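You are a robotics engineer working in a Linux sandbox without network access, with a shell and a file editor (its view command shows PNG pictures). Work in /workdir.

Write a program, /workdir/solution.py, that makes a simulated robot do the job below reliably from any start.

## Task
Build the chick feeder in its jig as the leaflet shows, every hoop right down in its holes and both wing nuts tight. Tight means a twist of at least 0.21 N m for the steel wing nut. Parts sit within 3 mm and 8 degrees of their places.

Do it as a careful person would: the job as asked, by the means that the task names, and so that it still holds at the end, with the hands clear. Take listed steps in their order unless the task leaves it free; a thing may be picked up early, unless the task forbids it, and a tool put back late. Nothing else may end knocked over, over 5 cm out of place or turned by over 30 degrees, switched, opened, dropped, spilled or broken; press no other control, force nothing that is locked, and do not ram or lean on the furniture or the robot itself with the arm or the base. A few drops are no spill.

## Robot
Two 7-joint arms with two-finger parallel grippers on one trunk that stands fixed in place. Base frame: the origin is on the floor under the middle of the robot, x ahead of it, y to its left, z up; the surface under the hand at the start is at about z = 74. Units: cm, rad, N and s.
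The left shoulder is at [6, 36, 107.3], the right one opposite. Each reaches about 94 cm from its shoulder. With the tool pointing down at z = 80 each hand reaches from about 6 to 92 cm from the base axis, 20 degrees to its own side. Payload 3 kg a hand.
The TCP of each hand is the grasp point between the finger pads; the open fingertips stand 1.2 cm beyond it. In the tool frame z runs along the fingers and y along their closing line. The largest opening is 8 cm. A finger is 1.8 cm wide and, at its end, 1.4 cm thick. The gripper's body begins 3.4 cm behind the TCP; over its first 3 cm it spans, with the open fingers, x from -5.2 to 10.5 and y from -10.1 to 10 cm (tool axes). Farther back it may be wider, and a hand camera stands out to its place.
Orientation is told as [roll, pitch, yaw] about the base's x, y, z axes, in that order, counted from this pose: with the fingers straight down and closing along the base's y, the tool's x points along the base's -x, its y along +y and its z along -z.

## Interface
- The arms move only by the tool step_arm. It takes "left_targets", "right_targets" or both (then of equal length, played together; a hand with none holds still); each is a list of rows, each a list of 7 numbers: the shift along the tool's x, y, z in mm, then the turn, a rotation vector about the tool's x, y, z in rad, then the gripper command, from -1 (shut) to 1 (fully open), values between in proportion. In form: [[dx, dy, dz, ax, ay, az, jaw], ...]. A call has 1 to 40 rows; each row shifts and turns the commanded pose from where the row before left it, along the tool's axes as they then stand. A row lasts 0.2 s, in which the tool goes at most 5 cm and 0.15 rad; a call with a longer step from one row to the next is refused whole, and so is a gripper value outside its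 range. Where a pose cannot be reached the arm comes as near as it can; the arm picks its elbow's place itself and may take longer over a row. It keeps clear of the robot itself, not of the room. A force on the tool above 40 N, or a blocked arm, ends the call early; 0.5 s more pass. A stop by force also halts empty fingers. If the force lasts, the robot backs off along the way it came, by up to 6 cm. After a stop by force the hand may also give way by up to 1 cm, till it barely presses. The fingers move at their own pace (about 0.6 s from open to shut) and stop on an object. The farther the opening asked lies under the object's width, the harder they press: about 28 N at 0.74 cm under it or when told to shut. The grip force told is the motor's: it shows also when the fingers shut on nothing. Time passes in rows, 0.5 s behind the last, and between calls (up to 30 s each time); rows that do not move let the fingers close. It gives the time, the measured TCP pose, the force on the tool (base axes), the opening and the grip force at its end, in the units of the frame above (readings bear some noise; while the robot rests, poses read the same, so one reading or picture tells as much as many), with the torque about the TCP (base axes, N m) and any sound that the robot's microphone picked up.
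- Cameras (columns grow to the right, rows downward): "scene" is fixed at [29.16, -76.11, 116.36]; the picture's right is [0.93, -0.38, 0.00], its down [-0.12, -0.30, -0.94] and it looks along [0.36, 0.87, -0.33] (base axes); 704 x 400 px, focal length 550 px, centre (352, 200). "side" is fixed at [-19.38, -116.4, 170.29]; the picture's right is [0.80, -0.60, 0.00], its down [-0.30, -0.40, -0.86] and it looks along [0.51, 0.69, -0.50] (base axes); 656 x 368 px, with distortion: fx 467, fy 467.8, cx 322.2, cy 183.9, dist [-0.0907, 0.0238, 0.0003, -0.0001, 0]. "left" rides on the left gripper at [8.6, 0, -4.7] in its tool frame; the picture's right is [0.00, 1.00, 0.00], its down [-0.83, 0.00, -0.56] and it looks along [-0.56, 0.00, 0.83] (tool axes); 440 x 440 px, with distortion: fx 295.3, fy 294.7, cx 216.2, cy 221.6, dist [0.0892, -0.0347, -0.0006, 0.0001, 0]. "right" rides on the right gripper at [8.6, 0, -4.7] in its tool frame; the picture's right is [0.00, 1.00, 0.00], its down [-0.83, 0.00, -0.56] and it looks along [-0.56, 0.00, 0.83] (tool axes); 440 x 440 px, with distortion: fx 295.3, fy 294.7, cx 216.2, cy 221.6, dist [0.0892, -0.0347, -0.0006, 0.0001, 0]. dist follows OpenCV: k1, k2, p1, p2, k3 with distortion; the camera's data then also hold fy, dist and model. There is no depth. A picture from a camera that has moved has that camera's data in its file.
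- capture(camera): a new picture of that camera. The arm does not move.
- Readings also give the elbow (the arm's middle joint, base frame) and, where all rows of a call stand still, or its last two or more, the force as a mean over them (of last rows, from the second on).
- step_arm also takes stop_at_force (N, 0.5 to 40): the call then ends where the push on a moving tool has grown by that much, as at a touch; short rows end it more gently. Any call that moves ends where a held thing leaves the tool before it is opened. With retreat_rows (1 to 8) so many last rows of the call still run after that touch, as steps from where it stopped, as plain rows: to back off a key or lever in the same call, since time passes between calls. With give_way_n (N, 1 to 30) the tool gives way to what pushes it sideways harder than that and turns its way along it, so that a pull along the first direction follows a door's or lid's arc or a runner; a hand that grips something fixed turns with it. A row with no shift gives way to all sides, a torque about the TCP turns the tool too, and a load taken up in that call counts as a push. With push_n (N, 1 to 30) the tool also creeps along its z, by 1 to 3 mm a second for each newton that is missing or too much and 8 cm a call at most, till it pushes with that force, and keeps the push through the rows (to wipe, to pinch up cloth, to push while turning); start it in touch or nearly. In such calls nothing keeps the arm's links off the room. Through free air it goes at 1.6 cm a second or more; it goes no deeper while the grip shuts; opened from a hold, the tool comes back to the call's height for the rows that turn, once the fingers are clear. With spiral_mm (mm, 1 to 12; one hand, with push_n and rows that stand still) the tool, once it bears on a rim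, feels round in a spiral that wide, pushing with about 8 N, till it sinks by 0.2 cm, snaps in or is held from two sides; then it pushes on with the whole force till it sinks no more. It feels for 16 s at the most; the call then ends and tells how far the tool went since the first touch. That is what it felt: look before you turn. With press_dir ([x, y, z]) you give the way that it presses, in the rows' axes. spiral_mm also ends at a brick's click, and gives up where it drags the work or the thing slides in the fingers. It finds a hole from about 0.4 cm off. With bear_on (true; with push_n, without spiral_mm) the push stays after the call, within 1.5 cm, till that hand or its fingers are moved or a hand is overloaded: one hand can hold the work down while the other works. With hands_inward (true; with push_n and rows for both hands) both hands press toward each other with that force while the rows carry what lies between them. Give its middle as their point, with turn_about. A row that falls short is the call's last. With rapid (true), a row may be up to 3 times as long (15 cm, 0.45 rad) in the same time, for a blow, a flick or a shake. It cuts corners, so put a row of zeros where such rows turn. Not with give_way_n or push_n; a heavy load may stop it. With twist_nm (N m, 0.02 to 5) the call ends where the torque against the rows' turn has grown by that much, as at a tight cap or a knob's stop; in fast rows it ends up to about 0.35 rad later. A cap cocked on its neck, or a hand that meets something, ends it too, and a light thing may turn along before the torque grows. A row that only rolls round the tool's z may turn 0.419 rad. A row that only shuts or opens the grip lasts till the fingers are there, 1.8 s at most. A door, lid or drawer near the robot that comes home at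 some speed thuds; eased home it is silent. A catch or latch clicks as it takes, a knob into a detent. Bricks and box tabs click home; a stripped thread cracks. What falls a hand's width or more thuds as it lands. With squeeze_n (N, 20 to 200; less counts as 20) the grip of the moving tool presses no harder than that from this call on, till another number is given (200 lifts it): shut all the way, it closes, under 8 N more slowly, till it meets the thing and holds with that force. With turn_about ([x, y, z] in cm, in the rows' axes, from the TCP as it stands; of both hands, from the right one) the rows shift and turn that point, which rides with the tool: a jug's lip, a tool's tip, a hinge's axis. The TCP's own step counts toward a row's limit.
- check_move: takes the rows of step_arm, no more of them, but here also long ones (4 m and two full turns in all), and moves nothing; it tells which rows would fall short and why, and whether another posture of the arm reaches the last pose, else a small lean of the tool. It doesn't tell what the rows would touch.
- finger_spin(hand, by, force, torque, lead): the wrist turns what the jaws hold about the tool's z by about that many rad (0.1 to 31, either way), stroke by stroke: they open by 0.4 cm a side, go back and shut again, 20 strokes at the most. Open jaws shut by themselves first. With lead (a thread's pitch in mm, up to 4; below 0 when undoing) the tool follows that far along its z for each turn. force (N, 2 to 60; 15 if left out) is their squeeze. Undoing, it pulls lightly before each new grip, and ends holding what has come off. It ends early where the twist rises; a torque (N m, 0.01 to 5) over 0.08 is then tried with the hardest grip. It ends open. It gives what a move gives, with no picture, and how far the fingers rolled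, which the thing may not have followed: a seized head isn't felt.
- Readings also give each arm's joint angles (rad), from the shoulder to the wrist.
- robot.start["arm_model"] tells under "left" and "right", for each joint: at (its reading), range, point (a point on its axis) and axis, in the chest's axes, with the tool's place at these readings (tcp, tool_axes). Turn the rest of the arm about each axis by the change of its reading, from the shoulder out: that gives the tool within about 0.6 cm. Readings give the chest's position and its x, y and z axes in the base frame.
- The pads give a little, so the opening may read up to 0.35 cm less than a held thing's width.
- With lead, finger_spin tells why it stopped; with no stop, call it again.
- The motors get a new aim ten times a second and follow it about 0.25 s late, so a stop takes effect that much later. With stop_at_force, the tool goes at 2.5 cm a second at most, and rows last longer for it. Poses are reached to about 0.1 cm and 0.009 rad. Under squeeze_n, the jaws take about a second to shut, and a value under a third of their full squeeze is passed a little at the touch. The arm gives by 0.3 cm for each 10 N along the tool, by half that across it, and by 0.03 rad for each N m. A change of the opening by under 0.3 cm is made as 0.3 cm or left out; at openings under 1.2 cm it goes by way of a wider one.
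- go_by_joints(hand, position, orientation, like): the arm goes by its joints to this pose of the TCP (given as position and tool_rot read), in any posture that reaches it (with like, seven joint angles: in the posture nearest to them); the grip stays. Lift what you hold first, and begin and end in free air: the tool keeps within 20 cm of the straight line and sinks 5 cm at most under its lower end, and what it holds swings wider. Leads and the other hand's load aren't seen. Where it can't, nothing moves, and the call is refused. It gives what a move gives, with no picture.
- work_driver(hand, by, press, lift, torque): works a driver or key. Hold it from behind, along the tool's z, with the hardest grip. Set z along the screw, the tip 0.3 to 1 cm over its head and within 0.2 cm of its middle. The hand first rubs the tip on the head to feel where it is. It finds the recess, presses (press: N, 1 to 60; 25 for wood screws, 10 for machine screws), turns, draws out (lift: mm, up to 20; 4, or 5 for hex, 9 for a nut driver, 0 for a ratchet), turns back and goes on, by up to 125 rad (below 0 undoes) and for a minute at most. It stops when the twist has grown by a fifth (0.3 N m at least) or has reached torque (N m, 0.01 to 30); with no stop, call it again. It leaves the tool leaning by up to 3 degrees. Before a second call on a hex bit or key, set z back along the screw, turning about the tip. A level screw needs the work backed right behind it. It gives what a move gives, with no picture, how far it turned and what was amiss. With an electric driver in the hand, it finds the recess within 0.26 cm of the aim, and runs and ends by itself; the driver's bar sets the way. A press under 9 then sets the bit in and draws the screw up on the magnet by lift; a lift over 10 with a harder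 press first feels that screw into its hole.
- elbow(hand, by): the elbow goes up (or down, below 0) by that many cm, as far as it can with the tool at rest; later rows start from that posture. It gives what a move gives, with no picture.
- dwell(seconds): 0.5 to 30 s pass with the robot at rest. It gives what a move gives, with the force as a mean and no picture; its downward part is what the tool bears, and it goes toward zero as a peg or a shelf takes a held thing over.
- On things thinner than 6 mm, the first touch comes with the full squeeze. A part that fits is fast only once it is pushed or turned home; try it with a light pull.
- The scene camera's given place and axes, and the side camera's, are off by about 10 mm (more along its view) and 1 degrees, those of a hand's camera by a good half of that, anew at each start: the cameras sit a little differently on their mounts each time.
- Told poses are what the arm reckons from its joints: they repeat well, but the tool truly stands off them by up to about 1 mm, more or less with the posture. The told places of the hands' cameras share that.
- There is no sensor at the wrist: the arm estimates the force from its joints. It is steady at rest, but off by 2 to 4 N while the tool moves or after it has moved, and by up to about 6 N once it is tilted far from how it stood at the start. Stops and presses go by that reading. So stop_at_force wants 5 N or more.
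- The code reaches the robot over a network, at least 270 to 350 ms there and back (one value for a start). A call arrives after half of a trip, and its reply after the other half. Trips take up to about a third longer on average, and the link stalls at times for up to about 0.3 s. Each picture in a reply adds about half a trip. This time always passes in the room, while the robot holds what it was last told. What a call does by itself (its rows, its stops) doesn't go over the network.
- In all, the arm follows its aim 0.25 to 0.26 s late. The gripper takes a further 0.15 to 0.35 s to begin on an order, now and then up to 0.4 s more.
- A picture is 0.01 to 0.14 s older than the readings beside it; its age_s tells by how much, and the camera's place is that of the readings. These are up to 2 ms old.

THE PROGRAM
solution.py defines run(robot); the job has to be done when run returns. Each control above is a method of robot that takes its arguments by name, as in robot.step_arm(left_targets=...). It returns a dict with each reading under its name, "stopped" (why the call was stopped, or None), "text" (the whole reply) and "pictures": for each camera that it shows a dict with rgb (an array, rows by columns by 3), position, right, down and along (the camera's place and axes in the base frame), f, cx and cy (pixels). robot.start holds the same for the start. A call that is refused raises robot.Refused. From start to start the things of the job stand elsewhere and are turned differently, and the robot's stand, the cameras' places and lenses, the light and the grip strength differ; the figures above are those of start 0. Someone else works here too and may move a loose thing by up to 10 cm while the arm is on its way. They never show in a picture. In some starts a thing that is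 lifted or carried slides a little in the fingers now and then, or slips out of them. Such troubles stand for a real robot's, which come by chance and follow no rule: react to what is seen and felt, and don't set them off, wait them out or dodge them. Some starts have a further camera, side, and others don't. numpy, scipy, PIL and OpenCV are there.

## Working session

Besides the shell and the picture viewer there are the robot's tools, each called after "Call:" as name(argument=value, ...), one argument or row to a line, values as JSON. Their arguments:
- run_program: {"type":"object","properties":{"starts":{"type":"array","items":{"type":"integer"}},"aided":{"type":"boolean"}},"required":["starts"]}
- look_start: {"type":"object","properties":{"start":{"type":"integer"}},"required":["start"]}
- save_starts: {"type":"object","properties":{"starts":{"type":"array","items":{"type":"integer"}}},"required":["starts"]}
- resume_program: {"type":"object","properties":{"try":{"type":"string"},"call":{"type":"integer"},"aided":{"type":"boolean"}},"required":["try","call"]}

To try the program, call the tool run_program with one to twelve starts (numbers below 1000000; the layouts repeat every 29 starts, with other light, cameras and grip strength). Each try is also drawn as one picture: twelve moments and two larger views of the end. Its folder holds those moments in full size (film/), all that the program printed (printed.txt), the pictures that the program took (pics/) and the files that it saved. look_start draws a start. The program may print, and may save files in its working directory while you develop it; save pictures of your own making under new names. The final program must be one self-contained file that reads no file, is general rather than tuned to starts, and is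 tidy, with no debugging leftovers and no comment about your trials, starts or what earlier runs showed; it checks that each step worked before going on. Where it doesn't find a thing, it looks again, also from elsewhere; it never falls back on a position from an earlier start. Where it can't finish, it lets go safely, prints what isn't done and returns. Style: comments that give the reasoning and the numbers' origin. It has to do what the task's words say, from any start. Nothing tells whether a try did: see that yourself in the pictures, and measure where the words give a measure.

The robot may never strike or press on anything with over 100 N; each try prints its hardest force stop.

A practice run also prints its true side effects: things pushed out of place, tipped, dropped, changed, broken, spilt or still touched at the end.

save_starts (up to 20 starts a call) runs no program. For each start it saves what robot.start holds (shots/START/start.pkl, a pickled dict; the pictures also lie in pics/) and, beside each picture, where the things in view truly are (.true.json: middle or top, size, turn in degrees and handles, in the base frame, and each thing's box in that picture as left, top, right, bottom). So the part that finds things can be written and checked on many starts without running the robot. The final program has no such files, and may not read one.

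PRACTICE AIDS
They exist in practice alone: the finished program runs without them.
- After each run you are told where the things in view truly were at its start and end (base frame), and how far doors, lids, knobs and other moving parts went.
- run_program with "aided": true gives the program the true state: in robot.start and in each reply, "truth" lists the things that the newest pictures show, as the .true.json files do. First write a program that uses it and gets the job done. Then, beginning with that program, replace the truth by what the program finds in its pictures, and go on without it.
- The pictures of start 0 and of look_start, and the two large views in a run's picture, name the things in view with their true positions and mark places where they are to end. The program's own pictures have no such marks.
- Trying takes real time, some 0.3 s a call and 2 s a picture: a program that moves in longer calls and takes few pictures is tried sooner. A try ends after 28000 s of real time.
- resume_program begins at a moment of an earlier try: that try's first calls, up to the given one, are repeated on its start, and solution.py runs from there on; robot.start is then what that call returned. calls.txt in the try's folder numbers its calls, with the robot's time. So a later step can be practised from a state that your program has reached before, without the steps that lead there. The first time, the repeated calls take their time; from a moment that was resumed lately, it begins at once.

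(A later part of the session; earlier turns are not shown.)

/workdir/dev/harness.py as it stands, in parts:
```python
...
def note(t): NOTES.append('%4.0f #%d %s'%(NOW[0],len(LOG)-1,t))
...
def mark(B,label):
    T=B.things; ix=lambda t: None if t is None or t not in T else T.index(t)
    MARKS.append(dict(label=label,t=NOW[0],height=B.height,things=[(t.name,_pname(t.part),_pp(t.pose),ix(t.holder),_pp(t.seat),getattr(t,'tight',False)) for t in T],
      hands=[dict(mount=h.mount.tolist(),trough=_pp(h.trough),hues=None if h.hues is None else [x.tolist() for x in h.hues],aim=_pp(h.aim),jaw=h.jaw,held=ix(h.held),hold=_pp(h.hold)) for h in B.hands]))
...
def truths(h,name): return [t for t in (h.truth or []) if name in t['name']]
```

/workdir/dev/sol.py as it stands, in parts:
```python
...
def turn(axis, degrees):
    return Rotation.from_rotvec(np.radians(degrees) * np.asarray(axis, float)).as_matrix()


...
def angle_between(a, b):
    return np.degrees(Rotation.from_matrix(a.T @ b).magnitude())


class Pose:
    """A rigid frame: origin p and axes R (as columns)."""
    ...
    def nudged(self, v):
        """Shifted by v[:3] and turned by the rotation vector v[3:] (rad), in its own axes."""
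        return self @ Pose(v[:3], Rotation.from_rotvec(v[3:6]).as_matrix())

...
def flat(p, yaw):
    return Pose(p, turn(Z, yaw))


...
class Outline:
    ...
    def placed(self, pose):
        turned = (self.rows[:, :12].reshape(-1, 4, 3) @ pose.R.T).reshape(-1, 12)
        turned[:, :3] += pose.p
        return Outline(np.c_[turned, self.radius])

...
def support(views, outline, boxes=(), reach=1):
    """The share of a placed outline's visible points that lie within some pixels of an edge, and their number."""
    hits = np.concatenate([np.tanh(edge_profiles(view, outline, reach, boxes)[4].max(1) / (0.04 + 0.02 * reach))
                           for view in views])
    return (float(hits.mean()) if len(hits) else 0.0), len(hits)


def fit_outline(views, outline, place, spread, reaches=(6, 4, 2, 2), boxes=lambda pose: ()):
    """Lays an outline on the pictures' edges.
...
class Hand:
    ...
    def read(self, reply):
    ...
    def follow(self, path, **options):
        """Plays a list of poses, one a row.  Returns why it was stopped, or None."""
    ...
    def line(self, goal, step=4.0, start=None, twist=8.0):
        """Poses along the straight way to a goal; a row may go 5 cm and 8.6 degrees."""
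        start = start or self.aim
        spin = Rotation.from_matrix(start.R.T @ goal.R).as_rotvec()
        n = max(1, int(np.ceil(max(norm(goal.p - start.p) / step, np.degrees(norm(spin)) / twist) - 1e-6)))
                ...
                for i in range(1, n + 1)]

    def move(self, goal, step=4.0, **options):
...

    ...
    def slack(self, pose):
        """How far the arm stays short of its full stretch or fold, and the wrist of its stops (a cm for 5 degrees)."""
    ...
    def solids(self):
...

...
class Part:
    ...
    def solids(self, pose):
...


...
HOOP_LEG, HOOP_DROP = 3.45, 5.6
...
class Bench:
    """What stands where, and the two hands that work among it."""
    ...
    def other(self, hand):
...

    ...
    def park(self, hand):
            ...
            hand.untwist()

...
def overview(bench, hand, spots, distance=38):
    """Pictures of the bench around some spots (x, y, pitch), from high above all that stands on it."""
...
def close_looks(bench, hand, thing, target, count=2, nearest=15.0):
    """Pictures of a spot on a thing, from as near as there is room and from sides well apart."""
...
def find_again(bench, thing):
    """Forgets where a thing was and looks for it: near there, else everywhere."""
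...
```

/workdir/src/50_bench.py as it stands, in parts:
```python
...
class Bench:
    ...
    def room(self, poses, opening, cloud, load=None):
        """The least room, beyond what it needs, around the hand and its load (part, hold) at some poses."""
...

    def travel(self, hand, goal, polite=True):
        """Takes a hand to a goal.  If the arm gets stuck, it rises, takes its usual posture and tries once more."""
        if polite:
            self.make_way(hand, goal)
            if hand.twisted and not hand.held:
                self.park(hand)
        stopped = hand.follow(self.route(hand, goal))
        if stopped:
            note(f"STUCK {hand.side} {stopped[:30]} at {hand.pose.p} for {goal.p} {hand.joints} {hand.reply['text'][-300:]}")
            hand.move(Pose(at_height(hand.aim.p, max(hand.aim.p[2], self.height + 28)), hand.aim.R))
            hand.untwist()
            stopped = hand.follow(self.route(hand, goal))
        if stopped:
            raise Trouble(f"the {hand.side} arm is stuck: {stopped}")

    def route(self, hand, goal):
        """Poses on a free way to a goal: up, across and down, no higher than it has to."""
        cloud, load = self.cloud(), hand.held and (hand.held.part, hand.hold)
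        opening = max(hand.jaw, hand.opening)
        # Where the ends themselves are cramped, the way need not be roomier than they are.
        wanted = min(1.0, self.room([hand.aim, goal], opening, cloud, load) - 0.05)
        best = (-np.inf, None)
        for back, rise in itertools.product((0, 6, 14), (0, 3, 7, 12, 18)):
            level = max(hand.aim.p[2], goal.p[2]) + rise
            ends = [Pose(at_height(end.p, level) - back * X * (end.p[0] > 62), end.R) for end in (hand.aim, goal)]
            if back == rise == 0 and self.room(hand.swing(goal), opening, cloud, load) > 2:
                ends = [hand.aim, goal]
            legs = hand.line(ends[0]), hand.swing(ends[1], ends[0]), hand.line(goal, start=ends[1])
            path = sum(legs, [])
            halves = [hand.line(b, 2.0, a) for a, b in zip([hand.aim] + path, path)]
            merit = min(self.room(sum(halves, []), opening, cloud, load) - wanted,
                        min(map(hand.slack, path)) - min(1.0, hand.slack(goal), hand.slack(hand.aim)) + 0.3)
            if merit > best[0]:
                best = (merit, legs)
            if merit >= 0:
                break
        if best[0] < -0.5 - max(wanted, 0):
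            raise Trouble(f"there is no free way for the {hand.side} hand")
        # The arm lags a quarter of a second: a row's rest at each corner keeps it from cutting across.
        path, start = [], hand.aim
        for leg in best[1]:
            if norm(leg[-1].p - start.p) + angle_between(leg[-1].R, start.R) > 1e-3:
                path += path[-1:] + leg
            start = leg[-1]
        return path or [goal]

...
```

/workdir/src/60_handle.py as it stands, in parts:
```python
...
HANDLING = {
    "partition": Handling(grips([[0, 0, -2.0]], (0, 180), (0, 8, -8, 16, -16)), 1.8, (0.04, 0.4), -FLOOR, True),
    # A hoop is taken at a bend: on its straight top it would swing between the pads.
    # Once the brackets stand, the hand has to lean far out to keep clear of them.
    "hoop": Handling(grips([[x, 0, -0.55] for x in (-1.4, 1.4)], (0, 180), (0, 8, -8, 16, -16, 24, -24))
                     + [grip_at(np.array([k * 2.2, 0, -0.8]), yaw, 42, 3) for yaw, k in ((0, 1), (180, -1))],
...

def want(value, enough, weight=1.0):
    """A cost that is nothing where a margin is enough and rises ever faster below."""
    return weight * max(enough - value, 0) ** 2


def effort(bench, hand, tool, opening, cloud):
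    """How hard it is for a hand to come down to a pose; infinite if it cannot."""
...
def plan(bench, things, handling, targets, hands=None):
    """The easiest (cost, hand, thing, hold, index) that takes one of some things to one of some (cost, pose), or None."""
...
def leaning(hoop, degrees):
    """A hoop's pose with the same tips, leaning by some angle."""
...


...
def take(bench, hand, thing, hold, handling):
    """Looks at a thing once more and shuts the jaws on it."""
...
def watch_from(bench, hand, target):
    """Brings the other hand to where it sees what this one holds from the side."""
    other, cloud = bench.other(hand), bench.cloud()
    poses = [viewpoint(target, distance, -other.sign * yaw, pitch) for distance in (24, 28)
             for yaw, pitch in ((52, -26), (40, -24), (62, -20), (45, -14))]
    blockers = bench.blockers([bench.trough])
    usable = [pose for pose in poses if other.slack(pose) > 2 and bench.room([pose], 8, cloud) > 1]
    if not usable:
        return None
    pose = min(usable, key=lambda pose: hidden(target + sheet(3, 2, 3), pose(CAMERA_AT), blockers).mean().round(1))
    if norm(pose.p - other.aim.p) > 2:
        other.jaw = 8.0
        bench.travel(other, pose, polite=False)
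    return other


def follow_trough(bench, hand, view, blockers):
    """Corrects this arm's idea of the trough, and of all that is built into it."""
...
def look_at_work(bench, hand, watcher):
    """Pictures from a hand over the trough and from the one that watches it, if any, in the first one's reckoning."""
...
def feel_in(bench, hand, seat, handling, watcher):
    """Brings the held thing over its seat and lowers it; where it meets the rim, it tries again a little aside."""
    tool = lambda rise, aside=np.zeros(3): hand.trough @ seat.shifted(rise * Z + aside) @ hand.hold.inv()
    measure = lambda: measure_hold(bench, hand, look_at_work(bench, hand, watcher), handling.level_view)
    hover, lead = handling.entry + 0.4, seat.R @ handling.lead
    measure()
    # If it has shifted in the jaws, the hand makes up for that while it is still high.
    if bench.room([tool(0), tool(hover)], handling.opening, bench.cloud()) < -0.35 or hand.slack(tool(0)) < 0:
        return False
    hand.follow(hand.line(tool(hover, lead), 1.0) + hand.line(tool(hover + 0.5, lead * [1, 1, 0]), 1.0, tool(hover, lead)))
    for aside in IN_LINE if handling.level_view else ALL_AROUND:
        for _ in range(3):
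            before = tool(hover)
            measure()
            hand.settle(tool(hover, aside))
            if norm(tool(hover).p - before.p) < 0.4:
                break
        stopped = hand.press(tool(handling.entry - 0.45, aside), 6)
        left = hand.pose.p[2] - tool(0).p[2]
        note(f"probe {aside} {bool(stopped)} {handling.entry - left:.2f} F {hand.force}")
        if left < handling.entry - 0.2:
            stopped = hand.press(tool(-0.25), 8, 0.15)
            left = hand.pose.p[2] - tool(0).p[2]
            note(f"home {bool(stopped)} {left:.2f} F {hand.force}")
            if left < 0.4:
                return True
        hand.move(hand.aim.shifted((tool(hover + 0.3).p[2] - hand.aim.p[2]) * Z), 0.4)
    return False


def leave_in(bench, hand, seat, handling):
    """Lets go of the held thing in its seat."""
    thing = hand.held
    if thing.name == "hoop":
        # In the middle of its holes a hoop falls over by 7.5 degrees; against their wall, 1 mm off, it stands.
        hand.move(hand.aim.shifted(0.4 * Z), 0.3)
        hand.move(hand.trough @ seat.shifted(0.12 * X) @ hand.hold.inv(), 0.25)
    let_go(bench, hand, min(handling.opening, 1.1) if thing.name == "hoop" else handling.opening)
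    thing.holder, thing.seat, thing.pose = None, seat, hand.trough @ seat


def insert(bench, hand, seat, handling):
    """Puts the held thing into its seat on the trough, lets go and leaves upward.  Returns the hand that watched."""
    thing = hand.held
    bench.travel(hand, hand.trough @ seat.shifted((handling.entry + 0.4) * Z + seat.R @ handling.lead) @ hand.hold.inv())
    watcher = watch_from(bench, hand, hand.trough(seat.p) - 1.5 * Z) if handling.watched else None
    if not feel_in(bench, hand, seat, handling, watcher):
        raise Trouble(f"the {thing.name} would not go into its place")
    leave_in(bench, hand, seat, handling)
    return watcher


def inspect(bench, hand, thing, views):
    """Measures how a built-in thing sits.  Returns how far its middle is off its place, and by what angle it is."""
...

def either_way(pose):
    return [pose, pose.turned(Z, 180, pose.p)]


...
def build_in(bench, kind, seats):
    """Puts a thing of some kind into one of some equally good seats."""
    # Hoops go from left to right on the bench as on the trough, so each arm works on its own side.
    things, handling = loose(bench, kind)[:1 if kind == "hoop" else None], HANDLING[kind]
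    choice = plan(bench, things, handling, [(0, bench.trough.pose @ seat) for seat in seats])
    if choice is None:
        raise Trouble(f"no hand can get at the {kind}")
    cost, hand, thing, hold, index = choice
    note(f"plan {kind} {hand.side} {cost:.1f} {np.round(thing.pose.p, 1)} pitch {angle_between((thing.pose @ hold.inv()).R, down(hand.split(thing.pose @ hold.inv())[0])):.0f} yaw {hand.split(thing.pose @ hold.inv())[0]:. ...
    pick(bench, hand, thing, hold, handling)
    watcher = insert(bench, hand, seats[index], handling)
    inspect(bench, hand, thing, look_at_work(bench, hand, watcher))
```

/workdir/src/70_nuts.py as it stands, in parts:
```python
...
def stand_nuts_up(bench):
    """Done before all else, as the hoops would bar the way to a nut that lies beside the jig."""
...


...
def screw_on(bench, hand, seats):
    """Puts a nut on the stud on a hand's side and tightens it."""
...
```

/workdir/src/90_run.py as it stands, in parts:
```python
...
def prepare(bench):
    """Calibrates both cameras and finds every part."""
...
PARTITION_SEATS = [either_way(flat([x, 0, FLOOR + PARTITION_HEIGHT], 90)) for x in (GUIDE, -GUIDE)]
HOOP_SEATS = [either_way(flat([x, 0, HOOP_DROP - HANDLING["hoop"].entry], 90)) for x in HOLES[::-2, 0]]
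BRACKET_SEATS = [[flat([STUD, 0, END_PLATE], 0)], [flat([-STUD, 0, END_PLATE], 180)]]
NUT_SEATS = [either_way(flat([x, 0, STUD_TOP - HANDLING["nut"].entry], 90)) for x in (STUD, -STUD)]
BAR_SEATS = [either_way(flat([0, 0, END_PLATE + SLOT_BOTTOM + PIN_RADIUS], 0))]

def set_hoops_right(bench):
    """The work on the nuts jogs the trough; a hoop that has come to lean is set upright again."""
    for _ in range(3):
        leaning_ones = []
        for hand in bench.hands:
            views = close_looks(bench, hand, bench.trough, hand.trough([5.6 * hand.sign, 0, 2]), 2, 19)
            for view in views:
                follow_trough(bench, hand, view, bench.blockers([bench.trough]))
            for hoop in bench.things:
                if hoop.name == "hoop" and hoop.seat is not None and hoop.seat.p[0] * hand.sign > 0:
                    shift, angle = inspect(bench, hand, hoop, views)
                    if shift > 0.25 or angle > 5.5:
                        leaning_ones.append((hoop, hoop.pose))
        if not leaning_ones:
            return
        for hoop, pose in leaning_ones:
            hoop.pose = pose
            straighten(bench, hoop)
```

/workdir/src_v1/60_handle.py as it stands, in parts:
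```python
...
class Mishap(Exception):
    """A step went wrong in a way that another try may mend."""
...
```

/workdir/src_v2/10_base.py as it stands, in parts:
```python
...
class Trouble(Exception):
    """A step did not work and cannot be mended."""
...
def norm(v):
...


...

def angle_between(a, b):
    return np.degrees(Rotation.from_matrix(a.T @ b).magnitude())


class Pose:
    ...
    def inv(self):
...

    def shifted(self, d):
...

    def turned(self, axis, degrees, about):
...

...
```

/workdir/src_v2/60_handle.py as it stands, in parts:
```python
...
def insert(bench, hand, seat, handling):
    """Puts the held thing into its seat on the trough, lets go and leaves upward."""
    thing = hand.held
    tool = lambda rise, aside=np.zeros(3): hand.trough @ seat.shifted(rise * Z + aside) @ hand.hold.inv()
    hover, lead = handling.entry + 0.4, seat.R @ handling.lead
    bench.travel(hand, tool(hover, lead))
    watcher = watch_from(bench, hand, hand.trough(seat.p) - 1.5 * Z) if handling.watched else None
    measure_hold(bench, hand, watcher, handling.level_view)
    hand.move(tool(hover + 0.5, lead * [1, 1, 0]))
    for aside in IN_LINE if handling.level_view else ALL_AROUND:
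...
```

```bash
cd /workdir && cp -r src src_v3 && python3 - <<'EOF'
import re
def sub(path, old, new, cnt=1):
    s=open(path).read()
    assert s.count(old)>=1, (path, old[:60])
    open(path,'w').write(s.replace(old,new) if cnt==0 else s.replace(old,new,cnt))

# --- travel / route
sub('src/50_bench.py','''    def travel(self, hand, goal, polite=True):
        """Takes a hand to a goal.  If the arm gets stuck, it rises, takes its usual posture and tries once more."""''',
'''    def travel(self, hand, goal, polite=True, within=0.0):
        """Takes a hand to a goal, or within some cm.  If the arm gets stuck, it rises, takes its usual posture and tries again."""''')
sub('src/50_bench.py','''        stopped = hand.follow(self.route(hand, goal))
        if stopped:
            note(''','''        stopped = hand.follow(self.route(hand, goal))
        if stopped and norm(hand.pose.p - goal.p) >= within:
            note(''')
sub('src/50_bench.py','''        if stopped:
            raise Trouble(f"the {hand.side} arm is stuck''','''        if stopped and norm(hand.pose.p - goal.p) >= within:
            raise Trouble(f"the {hand.side} arm is stuck''')
sub('src/50_bench.py','''        # Where the ends themselves are cramped, the way need not be roomier than they are.
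''','''        # Where the ends themselves are cramped, the way up and down need not be roomier than they are.
''')
sub('src/50_bench.py','''            path = sum(legs, [])
            halves = [hand.line(b, 2.0, a) for a, b in zip([hand.aim] + path, path)]
            merit = min(self.room(sum(halves, []), opening, cloud, load) - wanted,
                        min(map(hand.slack, path)) - min(1.0, hand.slack(goal), hand.slack(hand.aim)) + 0.3)
            if merit > best[0]:
                best = (merit, legs)
            if merit >= 0:
                break
''','''            path = sum(legs, [])
            halves = [hand.line(b, 2.0, a) for a, b in zip([hand.aim] + path, path)]
            merit = min(self.room(sum(halves, []), opening, cloud, load) - wanted, 0,
                        min(map(hand.slack, path)) - min(1.0, hand.slack(goal), hand.slack(hand.aim)) + 0.3)
            if norm(ends[1].p - ends[0].p) > 8:      # a long way across is taken fast, and less exactly
                merit -= 0.1 * want(self.room(legs[1], opening, cloud, load), 1)
            if merit > best[0]:
                best = (merit, legs)
            if merit >= 0:
                break
''')
w='''def want(value, enough, weight=1.0):
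    """A cost that is nothing where a margin is enough and rises ever faster below."""
    return weight * max(enough - value, 0) ** 2


'''
sub('src/60_handle.py',w,'')
sub('src/10_base.py','def angle_between',w+'def angle_between')

# --- watcher
sub('src/60_handle.py','''        bench.travel(other, pose, polite=False)
    return other''','''        bench.travel(other, pose, polite=False, within=12)   # the robot stops it short of the working arm
    return other''')

# --- hoop release
sub('src/60_handle.py','''        # In the middle of its holes a hoop falls over by 7.5 degrees; against their wall, 1 mm off, it stands.
        hand.move(hand.aim.shifted(0.4 * Z), 0.3)
        hand.move(hand.trough @ seat.shifted(0.12 * X) @ hand.hold.inv(), 0.25)''',
'''        # In the middle of its holes a hoop falls over by 7.5 degrees; tipped against their wall, 1 mm off, it stands.
        hand.move(hand.aim.shifted(0.4 * Z), 0.3)
        hand.move(hand.trough @ seat.turned(Y, 1.5, seat(-HOOP_DROP * Z)).shifted(0.08 * X) @ hand.hold.inv(), 0.25)''')
EOF
grep -n "inspect\|straighten" src/*.py
```

```text
src/60_handle.py:326:def inspect(bench, hand, thing, views):
src/60_handle.py:337:    note(f"inspect {thing.name} {share:.2f} {np.round(seat.inv()(pose(middle)) - middle, 2)} {np.round(Rotation.from_matrix(seat.R.T @ pose.R).as_rotvec(degrees=True), 1)} {[(t['centre'], t['yaw'], t['tilt']) for t in truths(hand, thing.name) if norm(t['centre'] - pose(middle)) < 1.4]}")
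src/60_handle.py:345:def straighten(bench, thing):
src/60_handle.py:349:    note(f"straighten {thing.name} {choice and choice[0]}")
src/60_handle.py:399:    inspect(bench, hand, thing, look_at_work(bench, hand, watcher))
src/70_nuts.py:254:        if inspect(bench, hand, bracket, [spanner.look()])[1] < 2.5:
src/70_nuts.py:256:        straighten(bench, bracket)
src/90_run.py:37:                    shift, angle = inspect(bench, hand, hoop, views)
src/90_run.py:44:            straighten(bench, hoop)
```

```bash
cd /workdir && python3 - <<'EOF'
s=open('src/60_handle.py').read()
a=s.index('def inspect('); b=s.index('def either_way')
s=s[:a]+'''def askew(bench, hand, thing, views):
    """Measures how a built-in thing sits.  Returns its pose if that is not as it should be, else None."""
    seat, part, blockers = hand.trough @ thing.seat, thing.part, bench.blockers([thing]) + hand.solids()
    boxes = lambda pose: part.solids(pose) + blockers
    # A hoop may lean in its holes, a bracket turn about its stud, and the bar spin as it likes.
    guesses = {"hoop": [leaning(seat, angle) for angle in range(-8, 9, 2)],
               "bracket": [seat @ flat([0, 0, 0], angle) for angle in range(-8, 9, 2)],
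               "bar": [seat @ Pose([0, 0, 0], turn(X, angle)) for angle in range(-45, 45, 5)]}.get(thing.name, [seat])
    guess = max(guesses, key=lambda pose: support(views, part.outline.placed(pose), boxes(pose), 2)[0])
    pose, share = fit_outline(views, part.outline, lambda v: guess.nudged(np.r_[v[:3], np.radians(v[3:])]),
                              np.array([0.1, 0.1, 0.15, 1.5, 1.5, 1.5]), (6, 4, 2, 1.5), boxes)
    middle = part.boxes.reshape(-1, 3).min(0) / 2 + part.boxes.reshape(-1, 3).max(0) / 2
    note(f"inspect {thing.name} {share:.2f} {np.round(seat.inv()(pose(middle)) - middle, 2)} {np.round(Rotation.from_matrix(seat.R.T @ pose.R).as_rotvec(degrees=True), 1)} {[(t['centre'], t['yaw'], t['tilt']) for t in truths(hand, thing.name) if norm(t['centre'] - pose(middle)) < 1.4]}")
    if share < 0.5:
        thing.seat = None
        raise Mishap(thing, "is not in its place")
    shift, angle = {"hoop": (0.25, 5.5), "bracket": (0.3, 2.5), "partition": (0.3, 6), "bar": (0.5, 180)}[thing.name]
    return pose if norm(pose(middle) - seat(middle)) > shift or angle_between(pose.R, seat.R) > angle else None


def straighten(bench, thing, pose):
    """Takes hold of a built-in thing as it stands and sets it square in its seat."""
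    handling, seat = HANDLING[thing.name], thing.seat
    thing.pose, thing.seat = pose, None
    choice = plan(bench, [thing], handling, [(0, bench.trough.pose @ seat)])
    note(f"straighten {thing.name} {choice and choice[0]}")
    try:
        if choice:
            _, hand, _, hold, _ = choice
            take(bench, hand, thing, hold, handling)
            look_at_work(bench, hand, None)
            hand.follow(hand.line(hand.trough @ seat.shifted(0.03 * Z) @ hand.hold.inv(), 0.15, twist=2.0), stop_at_force=15)
            leave_in(bench, hand, seat, handling)
    except Mishap as mishap:
        print(mishap)                    # the next look tells what has become of it
    thing.pose, thing.seat = bench.trough.pose @ seat, seat


def make_sure(bench, hand, thing, look):
    """Checks a built-in thing in the pictures that look() takes, and sets it right as long as it needs that."""
    for _ in range(3):
        pose = askew(bench, hand, thing, look())
        if pose is None:
            break
        straighten(bench, thing, pose)


'''+s[b:]
s=s.replace('''    watcher = insert(bench, hand, seats[index], handling)
    inspect(bench, hand, thing, look_at_work(bench, hand, watcher))''','''    insert(bench, hand, seats[index], handling)
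    above = hand.aim

    def look():
        if norm(hand.aim.p - above.p) > 1:
            bench.travel(hand, above)
        return look_at_work(bench, hand, watch_from(bench, hand, thing.pose.p - 1.5 * Z) if handling.watched else None)

    make_sure(bench, hand, thing, look)''')
s=s.replace('''lets go and leaves upward.  Returns the hand that watched."""''','''lets go and leaves upward."""''')
s=s.replace('''    leave_in(bench, hand, seat, handling)
    return watcher
''','''    leave_in(bench, hand, seat, handling)
''')
s=s.replace('''    if norm(pose.p - other.aim.p) > 2:
        other.jaw''','''    if norm(pose.p - other.aim.p) > 4:
        other.jaw''')
open('src/60_handle.py','w').write(s)
s=open('src/70_nuts.py').read()
s=s.replace('''    for _ in range(3):
        if inspect(bench, hand, bracket, [spanner.look()])[1] < 2.5:
            break
        straighten(bench, bracket)
''','''    make_sure(bench, hand, bracket, lambda: [spanner.look()])
''')
open('src/70_nuts.py','w').write(s)
s=open('src/90_run.py').read()
a=s.index('def set_hoops_right')
s=s[:a]+'''def set_hoops_right(bench):
    """The work on the nuts jogs the trough; a hoop that has come to lean is set upright again."""
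    for _ in range(3):
        crooked = []
        for hand in bench.hands:
            views = close_looks(bench, hand, bench.trough, hand.trough([5.6 * hand.sign, 0, 2]), 2, 19)
            for view in views:
                follow_trough(bench, hand, view, bench.blockers([bench.trough]))
            crooked += [(hoop, askew(bench, hand, hoop, views)) for hoop in bench.things
                        if hoop.name == "hoop" and hoop.seat is not None and hoop.seat.p[0] * hand.sign > 0]
        crooked = [(hoop, pose) for hoop, pose in crooked if pose]
        if not crooked:
            return
        for hoop, pose in crooked:
            straighten(bench, hoop, pose)
'''
open('src/90_run.py','w').write(s)
EOF
cat > dev/e16.py <<'EOF'
def dev_persist(B,step):
    for _ in range(8):
        mark(B,"step")
        try: return step()
        except Mishap as m:
            t=m.thing; h=min(B.hands,key=lambda h:norm(h.pose.p-t.pose.p))
            note(f"MISHAP {m} {t.pose.p}"); print(m, np.round(t.pose.p,1), 't',NOW[0])
            mark(B,"mishap")
            if 'slipped' in str(m) or 'not in its place' in str(m):
                x,y=t.pose.p[:2]; old=t.pose; t.pose=None; TAG[0]='drop'
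                overview(B,h,[(min(x,78),y-7,26),(min(x,78),y+7,10)],34); TAG[0]=''
                t.pose=old
                tr=min(truths(h,t.name),key=lambda q:(q['tilt']<20 and t.name!='nut' and t.name!='bar')*30+norm(np.array(q['centre'][:2])-old.p[:2]),default=None)
                print('   lies',tr and (tr['centre'],tr['yaw'],tr['tilt']))
                if t.name!='nut' and tr and (tr['tilt']>20): raise Trouble('dropped')
            find_again(B,t)
    raise Trouble('8')
def main(robot):
    global persist
    persist=dev_persist
    B=Bench(robot); m=prepare(B)
    if m: print('missing',m)
    for t in B.things: note(f'{t.name} {t.pose.p} {t.pose.yaw:.1f}')
    try:
        stand_nuts_up(B)
        for kind,places in (('partition',PARTITION_SEATS),('hoop',HOOP_SEATS),('bracket',BRACKET_SEATS)):
            for seats in places: persist(B,lambda:build_in(B,kind,seats))
        for h,seats in zip(B.hands,NUT_SEATS): persist(B,lambda:screw_on(B,h,seats))
        persist(B,lambda:set_hoops_right(B))
        persist(B,lambda:build_in(B,'bar',BAR_SEATS[0]))
    except Trouble as e: print('TROUBLE',e)
    for h in B.hands:
        if not h.held: B.park(h)
    B.left.look(); print([t['tilt'] for t in truths(B.left,'hoop')])
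EOF
dev/build.sh e16 && echo ok
```

```text
ok
```

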